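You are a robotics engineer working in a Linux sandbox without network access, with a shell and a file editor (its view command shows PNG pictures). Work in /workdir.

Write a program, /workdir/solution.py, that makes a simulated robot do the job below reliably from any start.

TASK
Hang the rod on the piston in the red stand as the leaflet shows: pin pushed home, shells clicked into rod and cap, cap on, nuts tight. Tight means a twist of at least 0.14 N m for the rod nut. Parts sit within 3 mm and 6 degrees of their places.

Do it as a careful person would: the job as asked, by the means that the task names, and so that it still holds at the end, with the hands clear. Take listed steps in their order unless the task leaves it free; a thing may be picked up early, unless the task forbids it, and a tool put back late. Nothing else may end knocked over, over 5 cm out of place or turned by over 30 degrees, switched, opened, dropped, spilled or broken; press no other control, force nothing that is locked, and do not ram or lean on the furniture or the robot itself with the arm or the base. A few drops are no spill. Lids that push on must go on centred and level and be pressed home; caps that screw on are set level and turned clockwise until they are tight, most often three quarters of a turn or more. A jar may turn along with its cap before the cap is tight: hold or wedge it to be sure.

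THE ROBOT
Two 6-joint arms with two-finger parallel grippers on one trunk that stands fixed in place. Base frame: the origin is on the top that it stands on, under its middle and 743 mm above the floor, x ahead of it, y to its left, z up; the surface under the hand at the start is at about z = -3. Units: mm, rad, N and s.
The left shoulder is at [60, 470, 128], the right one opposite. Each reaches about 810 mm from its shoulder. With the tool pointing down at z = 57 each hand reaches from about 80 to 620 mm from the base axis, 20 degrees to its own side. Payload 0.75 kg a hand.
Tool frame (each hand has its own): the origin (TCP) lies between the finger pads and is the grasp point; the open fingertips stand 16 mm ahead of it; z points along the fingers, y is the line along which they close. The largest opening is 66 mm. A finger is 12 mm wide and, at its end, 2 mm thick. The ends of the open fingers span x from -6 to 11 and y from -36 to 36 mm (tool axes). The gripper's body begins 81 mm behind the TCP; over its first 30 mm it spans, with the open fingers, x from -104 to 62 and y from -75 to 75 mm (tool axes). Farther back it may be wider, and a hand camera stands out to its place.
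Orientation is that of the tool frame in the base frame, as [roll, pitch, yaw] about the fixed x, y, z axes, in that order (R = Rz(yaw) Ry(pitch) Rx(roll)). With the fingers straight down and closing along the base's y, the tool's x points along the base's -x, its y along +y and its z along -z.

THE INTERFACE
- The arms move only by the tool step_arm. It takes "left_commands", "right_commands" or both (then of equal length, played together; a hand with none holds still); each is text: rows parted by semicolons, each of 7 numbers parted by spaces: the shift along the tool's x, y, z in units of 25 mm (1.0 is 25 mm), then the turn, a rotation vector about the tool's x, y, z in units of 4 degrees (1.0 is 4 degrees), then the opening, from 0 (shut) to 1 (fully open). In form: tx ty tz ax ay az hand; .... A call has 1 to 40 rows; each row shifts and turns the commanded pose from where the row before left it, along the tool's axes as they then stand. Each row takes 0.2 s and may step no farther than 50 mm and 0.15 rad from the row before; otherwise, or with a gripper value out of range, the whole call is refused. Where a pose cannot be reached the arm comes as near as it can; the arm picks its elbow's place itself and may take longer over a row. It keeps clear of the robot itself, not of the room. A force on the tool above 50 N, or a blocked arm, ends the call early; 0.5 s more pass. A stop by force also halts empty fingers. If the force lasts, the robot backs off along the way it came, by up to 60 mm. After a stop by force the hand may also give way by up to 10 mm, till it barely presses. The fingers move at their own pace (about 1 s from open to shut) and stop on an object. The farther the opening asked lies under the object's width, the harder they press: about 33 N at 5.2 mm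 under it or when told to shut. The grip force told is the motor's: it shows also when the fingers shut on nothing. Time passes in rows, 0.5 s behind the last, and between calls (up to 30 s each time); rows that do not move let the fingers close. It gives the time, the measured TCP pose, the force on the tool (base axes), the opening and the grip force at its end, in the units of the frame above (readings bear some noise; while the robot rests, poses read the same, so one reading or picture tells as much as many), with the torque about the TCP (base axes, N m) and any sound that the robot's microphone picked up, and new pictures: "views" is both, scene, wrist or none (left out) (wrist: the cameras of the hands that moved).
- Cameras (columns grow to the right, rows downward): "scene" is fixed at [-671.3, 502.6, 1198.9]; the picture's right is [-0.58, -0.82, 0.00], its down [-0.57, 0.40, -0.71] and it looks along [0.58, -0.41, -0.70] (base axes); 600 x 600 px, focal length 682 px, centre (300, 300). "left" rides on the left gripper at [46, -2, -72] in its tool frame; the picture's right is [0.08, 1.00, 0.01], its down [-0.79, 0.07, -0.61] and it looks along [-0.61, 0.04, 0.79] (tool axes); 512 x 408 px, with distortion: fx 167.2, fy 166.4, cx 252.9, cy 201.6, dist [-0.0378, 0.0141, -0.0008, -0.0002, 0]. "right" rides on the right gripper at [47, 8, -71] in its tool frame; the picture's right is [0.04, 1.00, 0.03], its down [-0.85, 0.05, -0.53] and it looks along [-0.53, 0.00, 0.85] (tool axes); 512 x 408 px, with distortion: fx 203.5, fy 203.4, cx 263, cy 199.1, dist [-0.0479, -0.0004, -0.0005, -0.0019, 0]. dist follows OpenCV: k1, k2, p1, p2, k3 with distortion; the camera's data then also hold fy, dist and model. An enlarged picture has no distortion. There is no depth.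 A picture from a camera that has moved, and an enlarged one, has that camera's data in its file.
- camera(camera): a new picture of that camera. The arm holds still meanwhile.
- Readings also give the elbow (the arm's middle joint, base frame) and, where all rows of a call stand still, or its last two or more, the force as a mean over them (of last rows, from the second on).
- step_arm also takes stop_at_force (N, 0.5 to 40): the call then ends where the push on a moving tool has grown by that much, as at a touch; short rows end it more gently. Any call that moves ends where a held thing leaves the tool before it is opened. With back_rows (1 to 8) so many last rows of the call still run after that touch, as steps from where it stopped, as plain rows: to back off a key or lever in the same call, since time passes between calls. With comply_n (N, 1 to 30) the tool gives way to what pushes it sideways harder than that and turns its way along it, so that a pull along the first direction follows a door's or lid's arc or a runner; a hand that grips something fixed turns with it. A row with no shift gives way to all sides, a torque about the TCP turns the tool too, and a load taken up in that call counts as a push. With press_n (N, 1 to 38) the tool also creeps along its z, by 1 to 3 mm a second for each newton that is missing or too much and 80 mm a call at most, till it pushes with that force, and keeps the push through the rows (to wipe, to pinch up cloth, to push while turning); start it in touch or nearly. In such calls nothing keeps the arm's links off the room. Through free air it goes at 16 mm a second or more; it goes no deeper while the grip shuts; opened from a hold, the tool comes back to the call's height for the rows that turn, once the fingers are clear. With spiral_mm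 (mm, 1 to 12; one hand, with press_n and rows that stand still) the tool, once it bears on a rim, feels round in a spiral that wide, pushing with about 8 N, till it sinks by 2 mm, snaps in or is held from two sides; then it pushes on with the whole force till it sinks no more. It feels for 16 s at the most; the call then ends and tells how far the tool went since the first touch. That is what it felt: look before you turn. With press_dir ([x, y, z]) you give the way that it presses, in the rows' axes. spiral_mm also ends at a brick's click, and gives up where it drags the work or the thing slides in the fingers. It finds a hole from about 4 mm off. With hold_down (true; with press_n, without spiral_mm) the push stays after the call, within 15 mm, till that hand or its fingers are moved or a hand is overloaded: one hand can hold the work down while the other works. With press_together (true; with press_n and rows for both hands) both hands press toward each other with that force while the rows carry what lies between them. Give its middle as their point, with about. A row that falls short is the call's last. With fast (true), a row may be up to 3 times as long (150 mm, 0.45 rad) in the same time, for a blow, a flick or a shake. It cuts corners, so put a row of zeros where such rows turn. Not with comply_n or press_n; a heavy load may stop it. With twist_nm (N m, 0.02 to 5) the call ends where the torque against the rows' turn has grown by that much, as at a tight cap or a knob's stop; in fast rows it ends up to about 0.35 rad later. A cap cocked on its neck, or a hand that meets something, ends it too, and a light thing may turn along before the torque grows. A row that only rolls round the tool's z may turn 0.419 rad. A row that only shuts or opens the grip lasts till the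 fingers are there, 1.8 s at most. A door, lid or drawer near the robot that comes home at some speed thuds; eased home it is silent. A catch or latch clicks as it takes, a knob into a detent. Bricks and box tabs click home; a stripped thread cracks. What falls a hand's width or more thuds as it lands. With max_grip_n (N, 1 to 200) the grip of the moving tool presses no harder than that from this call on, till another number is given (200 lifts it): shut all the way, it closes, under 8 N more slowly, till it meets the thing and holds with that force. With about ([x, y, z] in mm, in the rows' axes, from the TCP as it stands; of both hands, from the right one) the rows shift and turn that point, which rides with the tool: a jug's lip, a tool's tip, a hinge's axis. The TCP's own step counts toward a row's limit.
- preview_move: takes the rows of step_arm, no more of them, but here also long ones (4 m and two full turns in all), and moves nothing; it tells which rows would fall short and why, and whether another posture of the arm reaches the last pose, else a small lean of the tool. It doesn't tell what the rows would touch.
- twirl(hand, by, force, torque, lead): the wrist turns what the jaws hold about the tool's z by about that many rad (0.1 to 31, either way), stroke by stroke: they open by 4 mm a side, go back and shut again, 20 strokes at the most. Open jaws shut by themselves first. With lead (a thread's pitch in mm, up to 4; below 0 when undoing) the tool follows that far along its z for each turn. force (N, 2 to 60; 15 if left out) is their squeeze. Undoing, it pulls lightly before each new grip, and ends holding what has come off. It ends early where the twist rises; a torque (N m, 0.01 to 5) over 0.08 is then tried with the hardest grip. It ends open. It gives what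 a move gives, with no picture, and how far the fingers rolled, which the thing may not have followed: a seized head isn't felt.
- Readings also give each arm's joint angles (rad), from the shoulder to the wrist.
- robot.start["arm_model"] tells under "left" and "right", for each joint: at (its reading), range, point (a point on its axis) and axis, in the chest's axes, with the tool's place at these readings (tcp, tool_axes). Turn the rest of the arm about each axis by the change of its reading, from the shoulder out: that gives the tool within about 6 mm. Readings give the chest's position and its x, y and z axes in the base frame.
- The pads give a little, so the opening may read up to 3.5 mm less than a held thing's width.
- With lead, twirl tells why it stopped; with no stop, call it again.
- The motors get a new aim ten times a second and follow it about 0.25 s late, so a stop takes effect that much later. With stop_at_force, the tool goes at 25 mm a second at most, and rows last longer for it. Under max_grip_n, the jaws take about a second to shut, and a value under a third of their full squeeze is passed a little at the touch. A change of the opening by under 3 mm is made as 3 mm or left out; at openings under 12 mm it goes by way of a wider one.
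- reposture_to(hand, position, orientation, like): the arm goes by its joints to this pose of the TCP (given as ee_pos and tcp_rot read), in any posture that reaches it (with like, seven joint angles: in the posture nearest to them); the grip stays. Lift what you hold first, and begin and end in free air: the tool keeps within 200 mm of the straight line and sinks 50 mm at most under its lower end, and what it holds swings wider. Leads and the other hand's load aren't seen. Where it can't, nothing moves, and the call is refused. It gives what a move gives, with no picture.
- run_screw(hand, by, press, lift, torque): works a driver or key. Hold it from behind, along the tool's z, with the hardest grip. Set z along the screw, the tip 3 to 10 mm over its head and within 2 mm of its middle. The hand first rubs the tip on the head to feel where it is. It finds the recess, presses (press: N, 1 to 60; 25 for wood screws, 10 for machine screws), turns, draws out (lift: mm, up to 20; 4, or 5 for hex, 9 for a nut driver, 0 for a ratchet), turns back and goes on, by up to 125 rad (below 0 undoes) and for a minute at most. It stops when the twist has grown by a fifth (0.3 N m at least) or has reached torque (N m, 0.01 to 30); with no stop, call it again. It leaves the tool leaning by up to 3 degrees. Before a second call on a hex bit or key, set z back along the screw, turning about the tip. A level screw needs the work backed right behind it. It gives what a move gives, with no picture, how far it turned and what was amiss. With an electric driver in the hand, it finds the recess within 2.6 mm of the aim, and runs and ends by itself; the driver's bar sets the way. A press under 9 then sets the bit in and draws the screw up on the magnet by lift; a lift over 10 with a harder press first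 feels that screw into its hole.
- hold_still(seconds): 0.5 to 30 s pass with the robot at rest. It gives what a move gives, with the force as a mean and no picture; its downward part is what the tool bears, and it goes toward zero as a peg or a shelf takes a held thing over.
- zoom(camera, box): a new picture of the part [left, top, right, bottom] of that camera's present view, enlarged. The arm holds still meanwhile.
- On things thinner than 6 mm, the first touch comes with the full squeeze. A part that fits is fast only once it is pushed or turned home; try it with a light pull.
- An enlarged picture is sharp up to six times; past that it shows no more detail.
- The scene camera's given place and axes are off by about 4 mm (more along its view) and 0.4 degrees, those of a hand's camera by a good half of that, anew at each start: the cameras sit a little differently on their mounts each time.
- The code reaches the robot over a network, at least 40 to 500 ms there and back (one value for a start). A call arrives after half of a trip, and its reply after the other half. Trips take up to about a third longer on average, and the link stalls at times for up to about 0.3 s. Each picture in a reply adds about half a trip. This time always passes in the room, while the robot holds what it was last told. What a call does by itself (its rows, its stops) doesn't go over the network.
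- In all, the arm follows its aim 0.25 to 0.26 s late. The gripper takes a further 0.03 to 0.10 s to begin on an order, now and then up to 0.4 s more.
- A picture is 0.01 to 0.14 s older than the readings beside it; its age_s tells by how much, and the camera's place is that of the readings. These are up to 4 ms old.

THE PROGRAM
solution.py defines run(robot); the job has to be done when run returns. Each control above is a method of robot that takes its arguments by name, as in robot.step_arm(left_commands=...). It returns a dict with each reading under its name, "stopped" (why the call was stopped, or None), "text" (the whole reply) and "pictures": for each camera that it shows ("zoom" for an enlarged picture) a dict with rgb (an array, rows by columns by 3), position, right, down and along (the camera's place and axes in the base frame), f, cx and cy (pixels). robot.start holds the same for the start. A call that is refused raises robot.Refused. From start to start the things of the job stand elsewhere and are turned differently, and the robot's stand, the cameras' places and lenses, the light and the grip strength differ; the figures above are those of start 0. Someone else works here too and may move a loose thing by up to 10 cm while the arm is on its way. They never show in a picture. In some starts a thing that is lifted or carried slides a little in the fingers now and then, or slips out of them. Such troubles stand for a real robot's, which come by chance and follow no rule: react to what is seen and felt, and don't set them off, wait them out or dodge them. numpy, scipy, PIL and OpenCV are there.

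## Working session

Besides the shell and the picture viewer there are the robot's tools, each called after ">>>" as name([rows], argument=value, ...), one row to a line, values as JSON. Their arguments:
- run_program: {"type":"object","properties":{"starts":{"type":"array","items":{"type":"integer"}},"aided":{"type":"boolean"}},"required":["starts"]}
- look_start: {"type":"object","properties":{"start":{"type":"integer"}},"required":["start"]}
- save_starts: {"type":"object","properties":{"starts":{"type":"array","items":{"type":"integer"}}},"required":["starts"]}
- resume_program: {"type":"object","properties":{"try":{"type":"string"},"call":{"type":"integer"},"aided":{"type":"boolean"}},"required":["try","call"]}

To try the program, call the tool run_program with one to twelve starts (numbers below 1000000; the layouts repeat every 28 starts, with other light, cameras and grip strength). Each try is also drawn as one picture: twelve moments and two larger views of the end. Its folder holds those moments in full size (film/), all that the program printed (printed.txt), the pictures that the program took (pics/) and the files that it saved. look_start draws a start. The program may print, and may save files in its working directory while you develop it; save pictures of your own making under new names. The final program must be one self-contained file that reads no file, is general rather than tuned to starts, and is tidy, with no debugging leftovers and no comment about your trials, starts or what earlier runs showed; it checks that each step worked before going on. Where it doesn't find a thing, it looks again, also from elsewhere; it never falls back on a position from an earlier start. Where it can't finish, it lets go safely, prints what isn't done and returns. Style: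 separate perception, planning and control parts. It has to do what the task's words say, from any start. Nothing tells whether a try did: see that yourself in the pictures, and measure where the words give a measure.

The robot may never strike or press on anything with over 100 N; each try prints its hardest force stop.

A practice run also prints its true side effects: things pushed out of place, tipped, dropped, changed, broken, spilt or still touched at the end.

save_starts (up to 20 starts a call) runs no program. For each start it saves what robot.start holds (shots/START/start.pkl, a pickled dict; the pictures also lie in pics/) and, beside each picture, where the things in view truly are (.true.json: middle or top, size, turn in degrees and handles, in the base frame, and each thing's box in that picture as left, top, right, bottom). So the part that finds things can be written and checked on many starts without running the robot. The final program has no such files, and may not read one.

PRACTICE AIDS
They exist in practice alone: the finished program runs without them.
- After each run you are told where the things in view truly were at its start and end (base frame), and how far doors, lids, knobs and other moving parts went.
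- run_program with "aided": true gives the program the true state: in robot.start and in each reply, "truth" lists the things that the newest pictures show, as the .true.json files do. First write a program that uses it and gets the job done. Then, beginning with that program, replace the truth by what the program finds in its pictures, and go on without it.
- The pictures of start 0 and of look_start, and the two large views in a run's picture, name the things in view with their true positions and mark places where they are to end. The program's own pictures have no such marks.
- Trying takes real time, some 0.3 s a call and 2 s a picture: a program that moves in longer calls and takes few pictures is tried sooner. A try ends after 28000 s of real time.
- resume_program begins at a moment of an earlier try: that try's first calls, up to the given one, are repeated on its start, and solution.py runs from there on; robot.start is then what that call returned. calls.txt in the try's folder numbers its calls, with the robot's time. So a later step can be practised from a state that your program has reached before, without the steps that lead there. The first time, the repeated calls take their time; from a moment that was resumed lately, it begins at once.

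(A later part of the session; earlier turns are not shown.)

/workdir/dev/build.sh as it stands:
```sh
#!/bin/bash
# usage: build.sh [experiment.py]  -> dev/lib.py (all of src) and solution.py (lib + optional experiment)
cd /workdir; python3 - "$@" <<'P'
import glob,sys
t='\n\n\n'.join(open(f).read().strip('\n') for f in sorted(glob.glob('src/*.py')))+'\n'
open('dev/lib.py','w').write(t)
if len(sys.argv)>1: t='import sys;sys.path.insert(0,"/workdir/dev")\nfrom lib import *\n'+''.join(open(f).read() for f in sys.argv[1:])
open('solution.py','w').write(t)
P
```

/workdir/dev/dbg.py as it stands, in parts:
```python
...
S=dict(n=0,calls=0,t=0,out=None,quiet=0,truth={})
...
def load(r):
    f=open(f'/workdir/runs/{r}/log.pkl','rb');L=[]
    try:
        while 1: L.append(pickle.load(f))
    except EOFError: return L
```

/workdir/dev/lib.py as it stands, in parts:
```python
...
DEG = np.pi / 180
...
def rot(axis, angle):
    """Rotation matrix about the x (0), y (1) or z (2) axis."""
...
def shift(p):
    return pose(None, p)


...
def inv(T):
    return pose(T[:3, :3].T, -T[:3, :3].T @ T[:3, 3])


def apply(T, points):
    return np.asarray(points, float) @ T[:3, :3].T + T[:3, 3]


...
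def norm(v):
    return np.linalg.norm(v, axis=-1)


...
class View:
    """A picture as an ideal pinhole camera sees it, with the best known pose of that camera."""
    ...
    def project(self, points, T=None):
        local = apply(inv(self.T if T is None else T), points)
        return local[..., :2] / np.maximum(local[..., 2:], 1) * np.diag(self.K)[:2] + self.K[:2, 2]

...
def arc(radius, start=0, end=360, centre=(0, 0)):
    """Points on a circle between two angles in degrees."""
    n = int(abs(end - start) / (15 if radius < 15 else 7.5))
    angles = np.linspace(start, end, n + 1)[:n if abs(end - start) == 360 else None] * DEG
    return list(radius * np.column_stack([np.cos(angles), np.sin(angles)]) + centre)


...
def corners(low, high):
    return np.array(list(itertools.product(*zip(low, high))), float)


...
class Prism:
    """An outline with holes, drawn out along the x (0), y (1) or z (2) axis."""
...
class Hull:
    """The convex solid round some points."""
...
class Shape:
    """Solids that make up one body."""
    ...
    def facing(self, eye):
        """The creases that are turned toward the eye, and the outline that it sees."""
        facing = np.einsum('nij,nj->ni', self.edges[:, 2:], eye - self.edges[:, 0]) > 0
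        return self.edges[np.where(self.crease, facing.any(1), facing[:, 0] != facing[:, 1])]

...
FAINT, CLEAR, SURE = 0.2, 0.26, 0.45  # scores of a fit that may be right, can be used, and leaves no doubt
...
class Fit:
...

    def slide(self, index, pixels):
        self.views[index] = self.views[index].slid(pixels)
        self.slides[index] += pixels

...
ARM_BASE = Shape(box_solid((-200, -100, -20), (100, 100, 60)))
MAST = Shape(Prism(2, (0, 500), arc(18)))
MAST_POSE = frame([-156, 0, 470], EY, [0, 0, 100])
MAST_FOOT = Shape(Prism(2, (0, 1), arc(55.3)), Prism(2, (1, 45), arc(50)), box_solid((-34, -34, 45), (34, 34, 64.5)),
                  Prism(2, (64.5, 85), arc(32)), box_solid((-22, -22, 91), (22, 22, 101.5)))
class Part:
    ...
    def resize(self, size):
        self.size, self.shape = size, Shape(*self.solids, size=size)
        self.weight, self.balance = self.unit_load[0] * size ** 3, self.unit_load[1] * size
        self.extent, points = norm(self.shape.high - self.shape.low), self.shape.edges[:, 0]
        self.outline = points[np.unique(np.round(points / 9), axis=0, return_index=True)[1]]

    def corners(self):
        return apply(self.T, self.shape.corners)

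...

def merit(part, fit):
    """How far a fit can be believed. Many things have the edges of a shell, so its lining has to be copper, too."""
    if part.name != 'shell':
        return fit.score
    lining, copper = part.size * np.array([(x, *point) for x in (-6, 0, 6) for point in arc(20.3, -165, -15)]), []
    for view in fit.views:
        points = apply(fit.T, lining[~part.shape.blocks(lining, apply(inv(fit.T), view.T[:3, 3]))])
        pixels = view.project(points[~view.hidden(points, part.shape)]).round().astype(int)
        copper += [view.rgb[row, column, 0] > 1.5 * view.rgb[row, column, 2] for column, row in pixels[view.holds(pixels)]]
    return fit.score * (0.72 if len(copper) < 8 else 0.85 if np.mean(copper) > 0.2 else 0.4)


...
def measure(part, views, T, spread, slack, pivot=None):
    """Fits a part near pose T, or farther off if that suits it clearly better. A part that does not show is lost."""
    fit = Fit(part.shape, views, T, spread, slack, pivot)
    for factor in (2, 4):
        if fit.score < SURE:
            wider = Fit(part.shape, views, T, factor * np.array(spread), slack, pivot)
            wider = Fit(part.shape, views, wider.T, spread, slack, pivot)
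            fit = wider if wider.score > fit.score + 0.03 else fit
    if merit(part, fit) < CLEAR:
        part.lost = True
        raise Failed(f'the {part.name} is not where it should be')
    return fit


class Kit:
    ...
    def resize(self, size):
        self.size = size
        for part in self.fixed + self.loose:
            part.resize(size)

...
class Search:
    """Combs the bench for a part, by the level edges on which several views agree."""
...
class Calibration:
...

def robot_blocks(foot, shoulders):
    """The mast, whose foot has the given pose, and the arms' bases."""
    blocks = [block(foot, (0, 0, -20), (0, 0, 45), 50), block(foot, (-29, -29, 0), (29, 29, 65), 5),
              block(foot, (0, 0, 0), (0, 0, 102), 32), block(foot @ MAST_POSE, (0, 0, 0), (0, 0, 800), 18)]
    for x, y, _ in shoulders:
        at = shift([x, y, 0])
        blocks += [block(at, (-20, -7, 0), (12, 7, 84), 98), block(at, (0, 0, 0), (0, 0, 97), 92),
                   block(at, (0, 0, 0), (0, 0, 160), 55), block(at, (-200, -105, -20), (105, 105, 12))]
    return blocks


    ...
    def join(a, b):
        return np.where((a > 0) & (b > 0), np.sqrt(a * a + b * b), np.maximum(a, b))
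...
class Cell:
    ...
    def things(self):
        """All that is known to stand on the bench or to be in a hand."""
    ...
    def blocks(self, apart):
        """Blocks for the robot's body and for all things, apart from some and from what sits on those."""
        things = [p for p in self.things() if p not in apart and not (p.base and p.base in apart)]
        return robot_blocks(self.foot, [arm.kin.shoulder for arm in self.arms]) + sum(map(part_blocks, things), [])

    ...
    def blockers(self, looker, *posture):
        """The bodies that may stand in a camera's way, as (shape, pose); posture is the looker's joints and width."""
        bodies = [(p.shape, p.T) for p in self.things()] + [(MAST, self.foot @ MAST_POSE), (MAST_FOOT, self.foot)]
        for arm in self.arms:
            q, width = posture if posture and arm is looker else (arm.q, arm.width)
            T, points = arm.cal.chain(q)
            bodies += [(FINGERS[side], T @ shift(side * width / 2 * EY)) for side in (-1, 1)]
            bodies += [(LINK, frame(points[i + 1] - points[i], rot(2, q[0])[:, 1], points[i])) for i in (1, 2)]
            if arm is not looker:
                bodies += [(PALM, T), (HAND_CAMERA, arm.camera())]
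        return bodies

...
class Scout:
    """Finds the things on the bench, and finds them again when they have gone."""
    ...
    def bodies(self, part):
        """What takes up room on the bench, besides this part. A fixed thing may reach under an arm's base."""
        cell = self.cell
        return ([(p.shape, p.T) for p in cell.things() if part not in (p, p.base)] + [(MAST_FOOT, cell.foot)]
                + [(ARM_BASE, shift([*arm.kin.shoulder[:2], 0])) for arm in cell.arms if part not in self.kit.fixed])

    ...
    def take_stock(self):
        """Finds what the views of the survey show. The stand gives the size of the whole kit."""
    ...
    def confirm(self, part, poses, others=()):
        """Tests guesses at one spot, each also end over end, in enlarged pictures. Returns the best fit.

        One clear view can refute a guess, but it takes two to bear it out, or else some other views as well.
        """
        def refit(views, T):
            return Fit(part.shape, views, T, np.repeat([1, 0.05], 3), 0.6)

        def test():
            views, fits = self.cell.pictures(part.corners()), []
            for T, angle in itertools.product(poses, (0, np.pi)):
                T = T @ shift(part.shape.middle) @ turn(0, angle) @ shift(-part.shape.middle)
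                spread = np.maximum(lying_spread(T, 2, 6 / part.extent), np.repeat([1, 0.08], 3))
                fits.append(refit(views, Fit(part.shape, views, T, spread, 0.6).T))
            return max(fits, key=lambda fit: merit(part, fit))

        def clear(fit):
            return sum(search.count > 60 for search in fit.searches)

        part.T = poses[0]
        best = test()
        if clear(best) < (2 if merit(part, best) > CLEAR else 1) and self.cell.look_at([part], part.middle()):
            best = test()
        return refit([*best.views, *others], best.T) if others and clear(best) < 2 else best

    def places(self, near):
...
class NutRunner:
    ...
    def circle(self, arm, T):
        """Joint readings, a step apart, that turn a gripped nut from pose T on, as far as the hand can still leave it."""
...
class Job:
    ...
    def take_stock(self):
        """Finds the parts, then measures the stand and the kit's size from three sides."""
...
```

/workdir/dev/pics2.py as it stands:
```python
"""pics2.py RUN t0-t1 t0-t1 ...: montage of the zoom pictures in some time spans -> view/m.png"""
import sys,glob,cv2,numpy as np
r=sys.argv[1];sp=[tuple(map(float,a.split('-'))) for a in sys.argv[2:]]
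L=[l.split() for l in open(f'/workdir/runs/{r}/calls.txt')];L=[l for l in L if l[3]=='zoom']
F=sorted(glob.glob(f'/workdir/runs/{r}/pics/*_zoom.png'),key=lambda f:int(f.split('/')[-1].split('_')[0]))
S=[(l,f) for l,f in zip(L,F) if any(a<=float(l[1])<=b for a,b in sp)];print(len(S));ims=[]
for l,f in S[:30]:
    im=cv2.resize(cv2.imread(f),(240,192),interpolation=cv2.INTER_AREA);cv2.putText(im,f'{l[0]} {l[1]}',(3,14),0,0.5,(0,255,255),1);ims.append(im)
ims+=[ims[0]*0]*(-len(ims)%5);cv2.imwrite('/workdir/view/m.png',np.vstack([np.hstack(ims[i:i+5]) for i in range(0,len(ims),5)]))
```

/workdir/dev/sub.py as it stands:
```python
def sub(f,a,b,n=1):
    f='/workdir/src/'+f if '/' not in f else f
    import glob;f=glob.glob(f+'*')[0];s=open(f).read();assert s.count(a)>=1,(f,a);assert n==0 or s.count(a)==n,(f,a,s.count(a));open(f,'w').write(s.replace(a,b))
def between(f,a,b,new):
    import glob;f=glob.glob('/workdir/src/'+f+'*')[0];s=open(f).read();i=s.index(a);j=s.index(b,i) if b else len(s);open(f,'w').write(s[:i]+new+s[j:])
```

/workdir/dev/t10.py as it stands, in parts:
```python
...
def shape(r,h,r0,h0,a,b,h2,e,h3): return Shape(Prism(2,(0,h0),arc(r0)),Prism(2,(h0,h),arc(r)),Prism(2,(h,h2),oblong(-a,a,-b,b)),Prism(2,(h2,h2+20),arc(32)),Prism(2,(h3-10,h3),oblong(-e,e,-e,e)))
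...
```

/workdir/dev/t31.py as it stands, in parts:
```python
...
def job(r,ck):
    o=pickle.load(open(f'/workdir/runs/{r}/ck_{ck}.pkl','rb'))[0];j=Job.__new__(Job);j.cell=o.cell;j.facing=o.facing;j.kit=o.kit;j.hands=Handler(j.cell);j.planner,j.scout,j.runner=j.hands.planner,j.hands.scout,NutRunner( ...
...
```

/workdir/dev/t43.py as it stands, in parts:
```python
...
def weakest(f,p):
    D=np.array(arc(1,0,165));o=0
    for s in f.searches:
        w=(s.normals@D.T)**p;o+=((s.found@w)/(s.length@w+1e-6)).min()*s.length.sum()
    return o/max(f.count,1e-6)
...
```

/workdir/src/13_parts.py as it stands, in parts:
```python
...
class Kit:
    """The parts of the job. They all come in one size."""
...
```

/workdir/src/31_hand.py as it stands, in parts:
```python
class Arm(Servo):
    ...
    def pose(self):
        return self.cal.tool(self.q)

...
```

```bash
cat /tmp/bash_jobs.1000/736bb7849984/stdout
```

```text
('273', 'nut', False) 15 max [0.46 0.46 0.12 0.1  0.1 ] med [0.29 0.29 0.06 0.05 0.04]
('273', 'nut', True) 3 min [0.43 0.43 0.42 0.41 0.39] med [0.49 0.49 0.47 0.46 0.42]
('comb', 'cap', False) 32 max [0.29 0.29 0.15 0.13 0.12] med [0.17 0.17 0.09 0.08 0.05]
('comb', 'cap', True) 7 min [0.41 0.41 0.36 0.34 0.32] med [0.45 0.45 0.39 0.37 0.35]
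('comb', 'pin', False) 28 max [0.27 0.27 0.22 0.16 0.12] med [0.19 0.19 0.1  0.08 0.05]
('comb', 'pin', True) 5 min [0.31 0.31 0.25 0.22 0.17] med [0.33 0.33 0.28 0.25 0.2 ]
('comb', 'rod', False) 32 max [0.17 0.17 0.11 0.1  0.08] med [0.12 0.12 0.07 0.06 0.05]
('comb', 'rod', True) 7 min [0.39 0.39 0.37 0.34 0.3 ] med [0.48 0.48 0.42 0.38 0.36]
('comb', 'shell', False) 56 max [0.51 0.37 0.31 0.23 0.22] med [0.22 0.16 0.09 0.06 0.04]
('comb', 'shell', True) 12 min [0.25 0.21 0.16 0.13 0.11] med [0.54 0.46 0.49 0.45 0.4 ]
('stock', 'cap', False) 40 max [0.26 0.26 0.21 0.17 0.13] med [0.15 0.15 0.1  0.08 0.05]
('stock', 'cap', True) 11 min [0.46 0.46 0.38 0.34 0.28] med [0.51 0.51 0.46 0.42 0.39]
('stock', 'nut', False) 76 max [0.34 0.34 0.27 0.22 0.18] med [0.2  0.2  0.15 0.12 0.09]
('stock', 'nut', True) 21 min [0.29 0.29 0.26 0.24 0.21] med [0.37 0.37 0.34 0.3  0.27]
('stock', 'rod', False) 44 max [0.18 0.18 0.13 0.11 0.09] med [0.13 0.13 0.08 0.06 0.04]
('stock', 'rod', True) 11 min [0.34 0.34 0.3  0.25 0.2 ] med [0.43 0.43 0.39 0.37 0.35]
('stock', 'shell', False) 50 max [0.25 0.17 0.21 0.17 0.12] med [0.18 0.08 0.13 0.1  0.07]
('stock', 'shell', True) 20 min [0.27 0.23 0.22 0.19 0.13] med [0.47 0.4  0.41 0.38 0.28]
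('zoom', 'cap', True) 7 min [0.47 0.47 0.39 0.36 0.32] med [0.52 0.52 0.44 0.41 0.38]
('zoom', 'pin', True) 5 min [0.52 0.52 0.47 0.43 0.37] med [0.6  0.6  0.55 0.54 0.49]
('zoom', 'rod', True) 7 min [0.45 0.45 0.42 0.37 0.31] med [0.54 0.54 0.46 0.43 0.4 ]
('zoom', 'shell', True) 12 min [0.52 0.44 0.35 0.24 0.14] med [0.71 0.6  0.66 0.63 0.59]
```

```bash
cd /workdir/dev; cat > /tmp/p.py <<'P'
from sub import *
sub('12',"""    def slide(self, index, pixels):""","""    def weakest(self):
        \"\"\"The score of the edges that run in the direction in which the fewest were found.\"\"\"
        found = 0
        for s in self.searches:
            weights = (s.normals @ np.transpose(arc(1, 0, 165))) ** 2 + 0.01
            found += s.length.sum() * np.min(s.found @ weights / (s.length @ weights))
        return found / max(self.count, 1)

    def slide(self, index, pixels):""")
sub('13',"""def merit(part, fit):
    \"\"\"How far a fit can be believed. Many things have the edges of a shell, so its lining has to be copper, too.\"\"\"
    if part.name != 'shell':
        return fit.score
""","""def colour_match(part, fit):
    \"\"\"A factor for a fit's score. Many things have the edges of a shell, so its lining has to be copper, too.\"\"\"
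    if part.name != 'shell':
        return 1
""")
sub('13',"""    return fit.score * (0.72 if len(copper) < 8 else 0.85 if np.mean(copper) > 0.2 else 0.4)
""","""    return 0.72 if len(copper) < 8 else 0.85 if np.mean(copper) > 0.2 else 0.4


def merit(part, fit):
    \"\"\"How far a search can believe a fit. A few long lines must not pass for a part.\"\"\"
    return min(fit.score, 1.35 * fit.weakest()) * colour_match(part, fit)
""")
sub('13',"    if merit(part, fit) < CLEAR:","    if fit.score * colour_match(part, fit) < CLEAR:")
sub('13',"""MAST = Shape(""","""TURRET = Shape(Prism(2, (0, 80), arc(70)))
MAST = Shape(""")
sub('13',"""MAST_FOOT = Shape(""","""MAST_HEAD = Shape(Prism(2, (570, 725), arc(20, centre=(-157, 0))),
                  Hull(apply(pose(rot(1, 50 * DEG), [-113, 0, 677]), corners((-36, -50, -23), (36, 50, 23)))))
MAST_FOOT = Shape(""")
sub('32',"""        bodies = [(p.shape, p.T) for p in self.things()] + [(MAST, self.foot @ MAST_POSE), (MAST_FOOT, self.foot)]
        for arm in self.arms:
""","""        bodies = [(p.shape, p.T) for p in self.things()] + [(TURRET, arm.footing()) for arm in self.arms]
        bodies += [(MAST_FOOT, self.foot), (MAST, self.foot @ MAST_POSE), (MAST_HEAD, self.foot)]
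        for arm in self.arms:
""")
sub('33',"(ARM_BASE, shift([*arm.kin.shoulder[:2], 0]))","(ARM_BASE, arm.footing())")
sub('33',"""        One clear view can refute a guess, but it takes two to bear it out, or else some other views as well.
""","""        It takes two clear views to bear a guess out. With fewer, some other views have a say as well.
""")
sub('33',"""            return sum(search.count > 60 for search in fit.searches)
""","""            return [search for search in fit.searches if search.count > 60]
""")
sub('33',"""        if clear(best) < (2 if""","""        if len(clear(best)) < (2 if""")
sub('33',"""        return refit([*best.views, *others], best.T) if others and clear(best) < 2 else best
""","""        backing = [best.views[s.index] for s in clear(best) if s.found.sum() > CLEAR * s.length.sum()]
        return refit([*(backing or best.views), *others], best.T) if others and len(backing) < 2 else best
""")
P
PYTHONPATH=.:$PYTHONPATH python3 /tmp/p.py; cd ..; cat src/30_arm.py src/31_hand.py
```

```text
# ======================================================================================
# CONTROL
# ======================================================================================

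class Link:
    """The line to the robot, with its latest readings."""

    def __init__(self, robot):
        self.robot = robot
        self.readings = robot.start
        self.clicked = False  # whether a click was heard since this was last cleared

    def call(self, name, **arguments):
        try:
            reply = getattr(self.robot, name)(**arguments)
        except self.robot.Refused as refusal:
            raise Failed(f'the robot refused {name}: {refusal}') from refusal
        self.readings = {**self.readings, **reply}
        self.clicked |= any(sound in str(reply.get('heard')) for sound in ('click', 'snap'))
        return reply


class Servo:
    """Drives one arm's soft joints, making up for their sag and friction."""

    STIFFNESS = np.array([84, 250, 250, 52, 90, 20.])  # N m per rad
    JITTER = np.array([1, 1.5, 2.5, 2, 2.5, 2]) * 1e-3

    def __init__(self, link, hand):
        self.link, self.hand = link, hand
        self.kin = Kinematics(hand, link.readings)
        self.load = (0., np.zeros(3))  # weight in N, and where it acts in the tool's frame
        self.opening = 1.
        self.command = self.q - self.sag(self.q)
        self.trust = 0.
        self.effort = 0.  # N with which the arm is pushing
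        self.shunned = []  # postures in which, or on the way to which, something went wrong

    @property
    def q(self):
        return self.kin.read(self.link.readings)

    @property
    def force(self):
        return norm(self.link.readings[self.hand + '_wrist_force'])

    @property
    def width(self):
        return self.link.readings[self.hand + '_width']

    def give(self, q, force, point, torque=(0, 0, 0)):
        """How far the joints yield to a force at a point of the tool."""
        return self.kin.jacobian(q, point).T @ np.r_[np.asarray(force) / 1000, torque] / self.STIFFNESS

    def sag(self, q):
        weight, point = self.load
        return self.kin.gravity(q) * [0, 0.0023, 0.0023, 0, 0, 0] + self.give(q, -weight * EZ, point)

    def friction(self, q):
        """How far each joint trails its aim."""
        return (np.array([4.5, 2.5, 3, 3, 3, 3]) + np.abs(self.kin.gravity(q)) * [0, 1.25, 1.25, 0, 0, 0]) * 1e-3

    def commands(self, path):
        """The commands under which the joints pass through these readings."""
        moves = np.diff([self.q, *path], axis=0)
        return [q - self.sag(q) + np.sign(move) * (self.friction(q) - self.JITTER * np.exp(-abs(move) / self.JITTER))
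                for q, move in zip(path, moves)]

    def rows(self, commands):
        """The commands as (row, command) pairs, with long steps split up."""
        rows, last, before = [], self.command, self.kin.fk(self.command)
        for command in commands:
            length, angle = gap(before, self.kin.fk(command))
            for q in np.linspace(last, command, int(max(length / 45, angle / 0.14)) + 2)[1:]:
                step = untwist(inv(before) @ self.kin.fk(q)) / np.repeat([25, 4 * DEG], 3)
                rows.append((' '.join(f'{v:.5f}' for v in (*step, self.opening)), q))
                last, before = q, self.kin.fk(q)
        return rows

    def send(self, commands, rest=1, **options):
        """Plays commands, then rests for some rows."""
        rows = self.rows(list(commands) + [commands[-1] if len(commands) else self.command] * rest)
        for i in range(0, len(rows), 40):
            text = '; '.join(row for row, _ in rows[i:i + 40])
            self.link.call('step_arm', **{self.hand + '_commands': text}, **options)
            self.command = rows[i:i + 40][-1][1]
            self.check()

    def check(self):
        """Fails if the last move ended early."""
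        reply = self.link.readings
        if reply['stopped'] or 'out of reach' in reply['text']:
            self.resume()
            raise Failed(f"the {self.hand} arm stopped: {reply['stopped'] or 'out of reach'}")

    def resume(self):
        """Goes on from where the arm is, after a move that the robot ended by itself."""
        self.command, self.trust = self.q - self.sag(self.q), 0.

    def follow(self, path, rest=1):
        """Moves through free air, and learns from where the arm ends up what it was really told."""
        self.send(self.commands(path), rest)
        self.command = self.command + (self.q - path[-1]) * (1 - self.trust)
        self.trust, self.effort = 0.5, 0.

    def bear(self, path, force, point, rest=1):
        """Follows a path, bearing down with a point of the tool."""
        self.send([command + self.give(q, -force * EZ, point) for q, command in zip(path, self.commands(path))], rest)

    def bend_elbow(self):
        """Bends a straight elbow. With the wrist at its stop, the tool's poses let it bend only the right way."""
        q = self.q
        q[2], q[4] = max(q[2], self.kin.crank), self.kin.high[4]
        self.follow(eased([self.q, q, q + [0, -0.3, 0.5, 0, 0, 0]]))
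        require(self.q[2] > self.kin.low[2], f'the {self.hand} elbow does not bend')

    def hop(self, q):
        """Passes a straight wrist, where the tool's pose leaves the joints in doubt: by the joints, or else in one row."""
        command = q - self.sag(q)
        T = self.kin.fk(command)
        try:
            self.link.call('reposture_to', hand=self.hand, position=T[:3, 3].tolist(),
                           orientation=Rotation.from_matrix(T[:3, :3]).as_euler('xyz').tolist(),
                           like=np.insert(command * self.kin.sign, 2, 0).tolist())
        except Failed:
            *others, _, roll = (self.command + command) / 2
            self.send([*(np.r_[others, np.sign(q[4]) * bend, roll] for bend in (-0.04, 0.095)), command])
        self.command, self.trust = command, 0.
        self.check()
        if norm(self.q - q) > 0.5:
            self.resume()
            raise Failed(f'the {self.hand} wrist has turned over')

    def traverse(self, path):
        """Follows a long path through free air."""
        for index, (straight, rows) in enumerate(itertools.groupby(path, key=lambda q: abs(q[4]) < 0.15)):
            rows = list(rows)
            if not straight:
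                if index:
                    self.hop(rows[0])
                self.follow(rows)
class Arm(Servo):
    """An arm that moves its tool to true poses, and what it holds."""

    def __init__(self, link, hand):
        super().__init__(link, hand)
        self.lens = View(link.readings['pictures'][hand])
        self.cal = Calibration(self.kin, inv(self.kin.fk(self.q)) @ self.lens.told)
        self.home = np.array([0, -0.35, 1.45, 0, 1.85, 0])
        self.goal = self.home  # where it was last sent
        self.held, self.grasp, self.hold = None, None, None  # hold: the held part's pose in the tool's frame
        self.trail = []  # the poses through which the held part can be drawn back

    def pose(self):
        return self.cal.tool(self.q)

    def camera(self):
        return self.pose() @ self.cal.seat()

    def line(self, T, step):
        """Joint readings along the straight way to a pose, in steps of so many mm."""
        start, bend = self.pose(), np.sign(self.q[4] + self.cal.error(self.q)[4])
        length, angle = gap(start, T)
        count = int(max(length, angle * 150) / step) + 1
        path = [self.cal.reading(between(start, T, (i + 1) / count), bend, 0.01) for i in range(count)]
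        if any(q is None for q in path) or np.abs(np.diff([self.q, *path], axis=0)).max() > 0.6:
            raise Failed(f'the {self.hand} arm cannot move straight there')
        return path

    def slide(self, T, step=8):
        self.follow(self.line(T, step))

    def settle(self, T, point=TIP, loose=EZ, tolerance=0.35, tries=9):
        """Nudges the arm until a point of the tool is where pose T has it; the loose direction matters less."""
        last = np.inf
        for attempt in range(tries):
            now = self.pose()
            error, angle = apply(T, point) - apply(now, point), gap(now, T)[1]
            held_up, last = norm(error) > max(0.85 * last, 3), norm(error)
            if held_up or max(norm(error - 0.6 * loose * (error @ loose)) / tolerance, angle / 0.01) < 1 + attempt / 8:
                return
            move = np.zeros(6) if angle < 0.008 else self.line(T, 1000)[-1] - self.q
            move[3:] *= abs(move[3:]) > 0.003
            J = self.kin.jacobian(self.q + self.cal.error(self.q), point)[:3]
            move[:3] = np.linalg.solve(J[:, :3], error - J[:, 3:] @ move[3:])
            move[:3] *= abs(move[:3]) * norm(J[:, :3].T) > tolerance / 2
            self.follow([self.q + move], rest=0)

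    def push(self, T, direction, force, point=TIP, guided=False, done=lambda: False):
        """Feeds the tool along a direction toward pose T, as long as this force brings it on.

        It steers for its line, unless it is guided by what it pushes. Returns how many mm are
        still missing. The arm is left pressing.
        """
        def error():
            return apply(T, point) - apply(self.pose(), point)

        stalls, steer = 0, np.zeros(3)
        for _ in range(70):
            missing = error() @ direction
            if missing < 0.4 or stalls == 2 or done():
                break
            advance = min(missing, 2. if self.effort else 3.)
            aim = shift((advance - missing) * direction) @ T
            if guided and self.effort:
                aim = between(aim, shift(advance * direction) @ self.pose(), 0.4)
            else:
                steer = np.clip(0.9 * steer + 0.35 * (error() - missing * direction), -2, 2)
            lead = self.give(self.q, direction, point)
            spring = self.kin.jacobian(self.q, point)[:3] @ lead
            softness, swerve = spring @ direction, norm(np.cross(spring, direction)) + 0.01
            commands = self.commands(self.line(shift(steer) @ aim, 2.1))
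            self.send([command + self.effort * lead for command in commands], rest=int(self.effort > 0))
            gained = missing - error() @ direction
            if gained > advance + 1.5:
                self.effort = max(self.effort - (gained - advance) / softness / 2, 0)
            elif gained < 0.4 * advance:
                stalls += self.effort >= force and gained < 0.3
                more = min(0.4 * self.effort + 1.5, max(missing, 5) / softness, 2.5 / swerve)
                self.effort = min(self.effort + more, force)
        return error() @ direction

    def shove(self, T, direction, force, point=TIP):
        """Pushes toward pose T for a moment, harder than the arm may do for long. Returns how many mm are missing."""
        def missing():
            return (apply(T, point) - apply(self.pose(), point)) @ direction

        self.relax()
        self.settle(shift(-(missing() + (0 if self.held else 2)) * direction) @ T, point, direction, 0.8, 3)
        command = self.commands(self.line(shift(min(8 - missing(), 0) * direction) @ T, 1000))[-1]
        with contextlib.suppress(Failed):
            self.send([command + self.give(self.q, force * (direction - 0.05 * EZ), point)], rest=4)
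        self.relax()
        return missing()

    def relax(self):
        """Stops pressing."""
        self.effort = 0.
        self.send(np.linspace(self.command, self.q - self.sag(self.q), 4)[1:])

    def set_fingers(self, width):
        opening = float(np.clip(width / MAX_WIDTH, 0, 1))
        if opening != self.opening:
            self.opening = opening
            self.send([], rest=3)

    def carry(self, part, T=None):
        """Notes that the fingers hold a part that has pose T, or nothing."""
        self.held, self.hold = part, part and inv(self.pose()) @ T
        self.load = (part.weight, apply(self.hold, part.balance)) if part else (0., np.zeros(3))

    def feels(self, grasp):
        """Whether the shut fingers stand as far apart as a grasp needs."""
        return max(grasp.width - 3.5, 0.3 * grasp.width) < self.width < grasp.width + 0.6

    def hover(self, T, nose, direction):
        """Moves the held part to pose T, most exactly at its nose and across a direction."""
        self.trail = self.trail or [self.pose()]
        if gap(self.pose() @ self.hold, T)[0] > 2:
            self.slide(T @ inv(self.hold), 5)
        self.settle(T @ inv(self.hold), apply(self.hold, nose), direction)

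    def feed(self, T, nose, direction, force, guided=False):
        """Pushes the held part toward pose T. Returns how many mm are missing."""
        self.trail.append(self.pose())
        return self.push(T @ inv(self.hold), direction, force, apply(self.hold, nose), guided)
```

```bash
cd /workdir/dev; cat > /tmp/p.py <<'P'
from sub import *
sub('31',"""    def pose(self):
""","""    def footing(self):
        return shift([*self.kin.shoulder[:2], 0])

    def pose(self):
""")
sub('32',"robot_blocks(self.foot, [arm.kin.shoulder for arm in self.arms])","robot_blocks(self.foot, [arm.footing() for arm in self.arms])")
sub('22','''def robot_blocks(foot, shoulders):
    """The mast, whose foot has the given pose, and the arms' bases."""''','''def robot_blocks(foot, footings):
    """The mast and the arms' bases, given the poses in which they stand."""''')
sub('22',"""    for x, y, _ in shoulders:
        at = shift([x, y, 0])
""","""    for at in footings:
""")
P
PYTHONPATH=.:$PYTHONPATH python3 /tmp/p.py; cd ..; grep -n "robot_blocks" src/*.py; dev/build.sh; python3 dev/lint.py | tail -3
python3 - <<'P'
import glob,cv2,numpy as np
ims=[]
for n in (272,274,275,276,277,278,279,280,281,282):
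    F=sorted(glob.glob(f'/workdir/runs/061_start{n}/pics/*_zoom.png'),key=lambda f:int(f.split('/')[-1].split('_')[0]))
    im=cv2.resize(cv2.imread(F[-2]),(256,205),interpolation=cv2.INTER_AREA);cv2.putText(im,str(n),(3,14),0,0.5,(0,255,255),1);ims.append(im)
cv2.imwrite('/workdir/view/m.png',np.vstack([np.hstack(ims[i:i+5]) for i in range(0,len(ims),5)]))
P
```

```text
src/22_space.py:17:def robot_blocks(foot, footings):
src/22_space.py:85:        self.guarded = np.array(robot_blocks(np.eye(4), [self.kin.shoulder]))
src/32_cell.py:49:        return robot_blocks(self.foot, [arm.footing() for arm in self.arms]) + sum(map(part_blocks, things), [])
once []
attrs {'jac', '_replace', 'equations', 'Refused', 'simplices', 'neighbors', 'bases'}
long []
```

View /workdir/view/m.png

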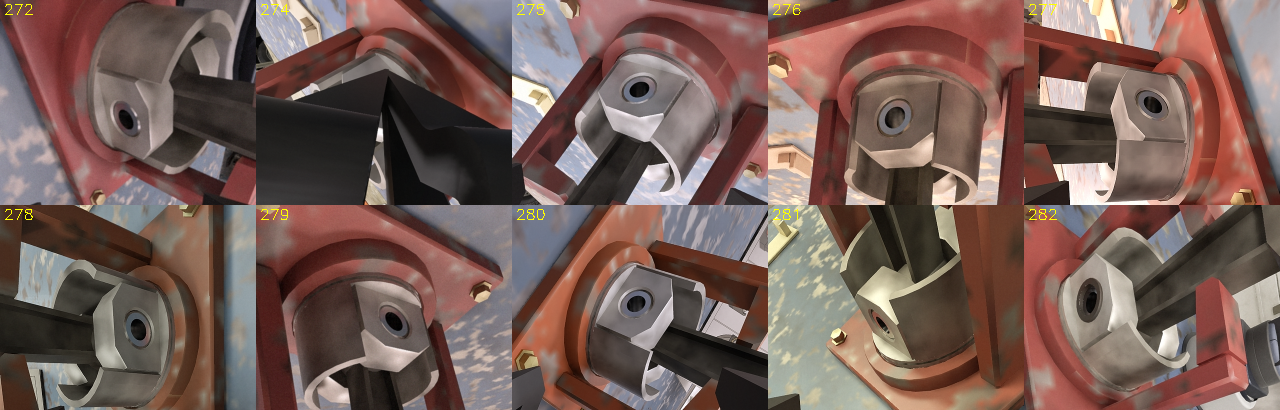

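```bash
cd /workdir; sed -n 78,90p src/22_space.py; cd dev; cat > /tmp/p.py <<'P'
from sub import *
sub('22',"robot_blocks(np.eye(4), [self.kin.shoulder])","robot_blocks(np.eye(4), [arm.footing()])")
P
PYTHONPATH=.:$PYTHONPATH python3 /tmp/p.py; cd ..; dev/build.sh; cd dev; cat > /tmp/t.py <<'P'
from t41 import *
import json
r='061_start273';L=[l.split() for l in open(f'/workdir/runs/{r}/calls.txt')];L=[l for l in L if l[3]=='zoom'];ims=[]
F=sorted(glob.glob(f'/workdir/runs/{r}/pics/*_zoom.png'),key=lambda f:int(f.split('/')[-1].split('_')[0]))
for l,f in zip(L,F):
    if int(l[0]) in(925,980,1303):
        p=json.load(open(f[:-4]+'.json'));im=cv2.imread(f);p['rgb']=im;v=View(p)
        for sh,T in((MAST_HEAD,np.eye(4)),(TURRET,shift([60,-470,0]))):
            for u in v.project(apply(T,sh.facing(apply(inv(T),v.T[:3,3]))[::2,0])): cv2.circle(im,tuple(u.round().astype(int)),1,(0,255,0),-1)
        ims.append(cv2.resize(im,(400,400)))
cv2.imwrite('/workdir/view/m.png',np.hstack(ims))
P
PYTHONPATH=.:$PYTHONPATH python3 /tmp/t.py
```

```text
    SWEEP = np.array([520, 520, 420, 220, 220, 120])  # mm that the hand moves per rad of each joint
    SHOULDER_TORQUE = 11.2  # N m that the shoulder lifts with ease
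    GUARD = (2, 14, 4.5)  # mm that the robot keeps between its body and the hand, the forearm and the fingers

    def __init__(self, arm, blocks, touched, balls):
        self.cal, self.kin, self.shunned = arm.cal, arm.kin, arm.shunned
        self.blocks, self.hard, self.balls = np.array(blocks + touched), len(blocks), balls
        self.guarded = np.array(robot_blocks(np.eye(4), [self.kin.shoulder]))
        self.hand, self.fingers, self.tips, self.weight = hand_balls(arm.cal.seat()), None, None, 0.

    def gripping(self, width, load=(), weight=0.):
        """This space for fingers at some width, with the points of a load in the tool's frame and its weight."""
        space = copy.copy(self)
```

View /workdir/view/m.png

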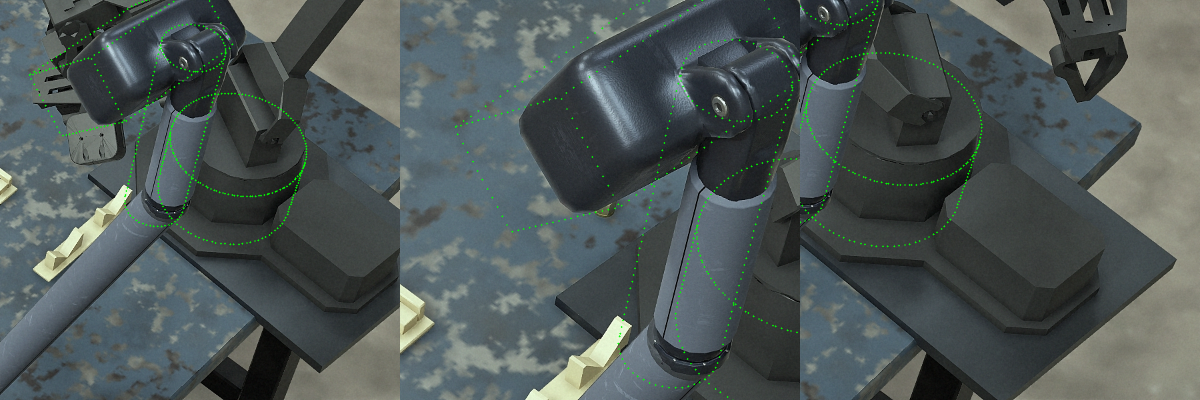

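```bash
cd /workdir; sed -i 's/corners((-36, -50, -23), (36, 50, 23))/corners((-39, -54, -27), (39, 54, 27))/' src/13_parts.py; dev/build.sh; cd dev; cat > t44.py <<'P'
"""take_stock offline: old and new merit of the best candidate"""
from t31 import *
def stock(r):
    j=job(r,0);S['cell']=j.cell;f=Search.candidates;o=[]
    for v in j.cell.bench.views: v.blockers=v.blockers+[(MAST_HEAD,j.cell.foot)]+[(TURRET,a.footing()) for a in j.cell.arms]
    def c(s,part,rests,bodies,*a,**k):
        out=f(s,part,rests,bodies,*a,**k);x=out[0];e=min([norm(apply(x.T,part.shape.middle)-t['centre']) for t in j.cell.truth if t['name'].endswith(part.name)]+[999])
        o.append('%s %d/%d%s'%(part.name[:3],100*x.score*colour_match(part,x),100*merit(part,x),'?' if part.name in('nut','shell') and e>10 else ''));return out
    Search.candidates=c;j.cell.kit=j.kit=Kit();Scout(j.cell).take_stock();Search.candidates=f;return r[-3:]+' '+' '.join(o[2:])
if __name__=='__main__':
    from multiprocessing import Pool
    with Pool(2) as p:
        for o in p.imap(stock,[d.split('/')[-1] for d in sorted(glob.glob('/workdir/runs/060_start*'))][1:]): print(o,flush=True)
P
time OMP_NUM_THREADS=1 OPENBLAS_NUM_THREADS=1 PYTHONPATH=.:$PYTHONPATH python3 t44.py
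```

```text
249 rod 47/47 cra 47/47 tra 43/43 pin 35/35 cap 46/46 she 43/43 she 40/40 nut 35/35 nut 35/35
253 rod 43/43 cra 48/48 tra 45/45 pin 40/40 cap 45/45 she 41/41 she 39/39 nut 46/46 nut 40/40
261 rod 43/43 cra 46/46 tra 35/35 pin 38/38 cap 51/51 she 54/54 she 48/48? nut 38/38 nut 31/31
263 rod 43/43 cra 40/40 tra 44/44 pin 32/32 cap 55/55 she 41/41 she 32/32 nut 38/38 nut 33/33
264 rod 41/41 cra 50/50 tra 43/43 pin 44/44 cap 48/48 she 41/41 she 39/39 nut 43/43 nut 29/29
265 rod 41/41 cra 48/48 tra 36/34 pin 42/40 cap 50/50 she 36/36 she 22/22 nut 32/32 nut 29/29
266 rod 35/35 cra 46/46 tra 38/38 pin 27/24 cap 47/47 she 36/36 she 35/35? nut 37/37 nut 37/37
267 rod 43/43 cra 49/49 tra 47/47 pin 40/40 cap 60/60 she 37/37 she 35/33 nut 38/38 nut 41/41
268 rod 33/33 cra 46/45 tra 38/38 pin 41/41 cap 47/47 she 39/39 she 37/37 nut 35/35 nut 33/33
269 rod 42/42 cra 49/49 tra 43/43 pin 37/37 cap 50/50 she 43/43 she 39/39 nut 39/39 nut 35/35
real	5m18.641s
user	10m21.632s
sys	0m0.702s
```

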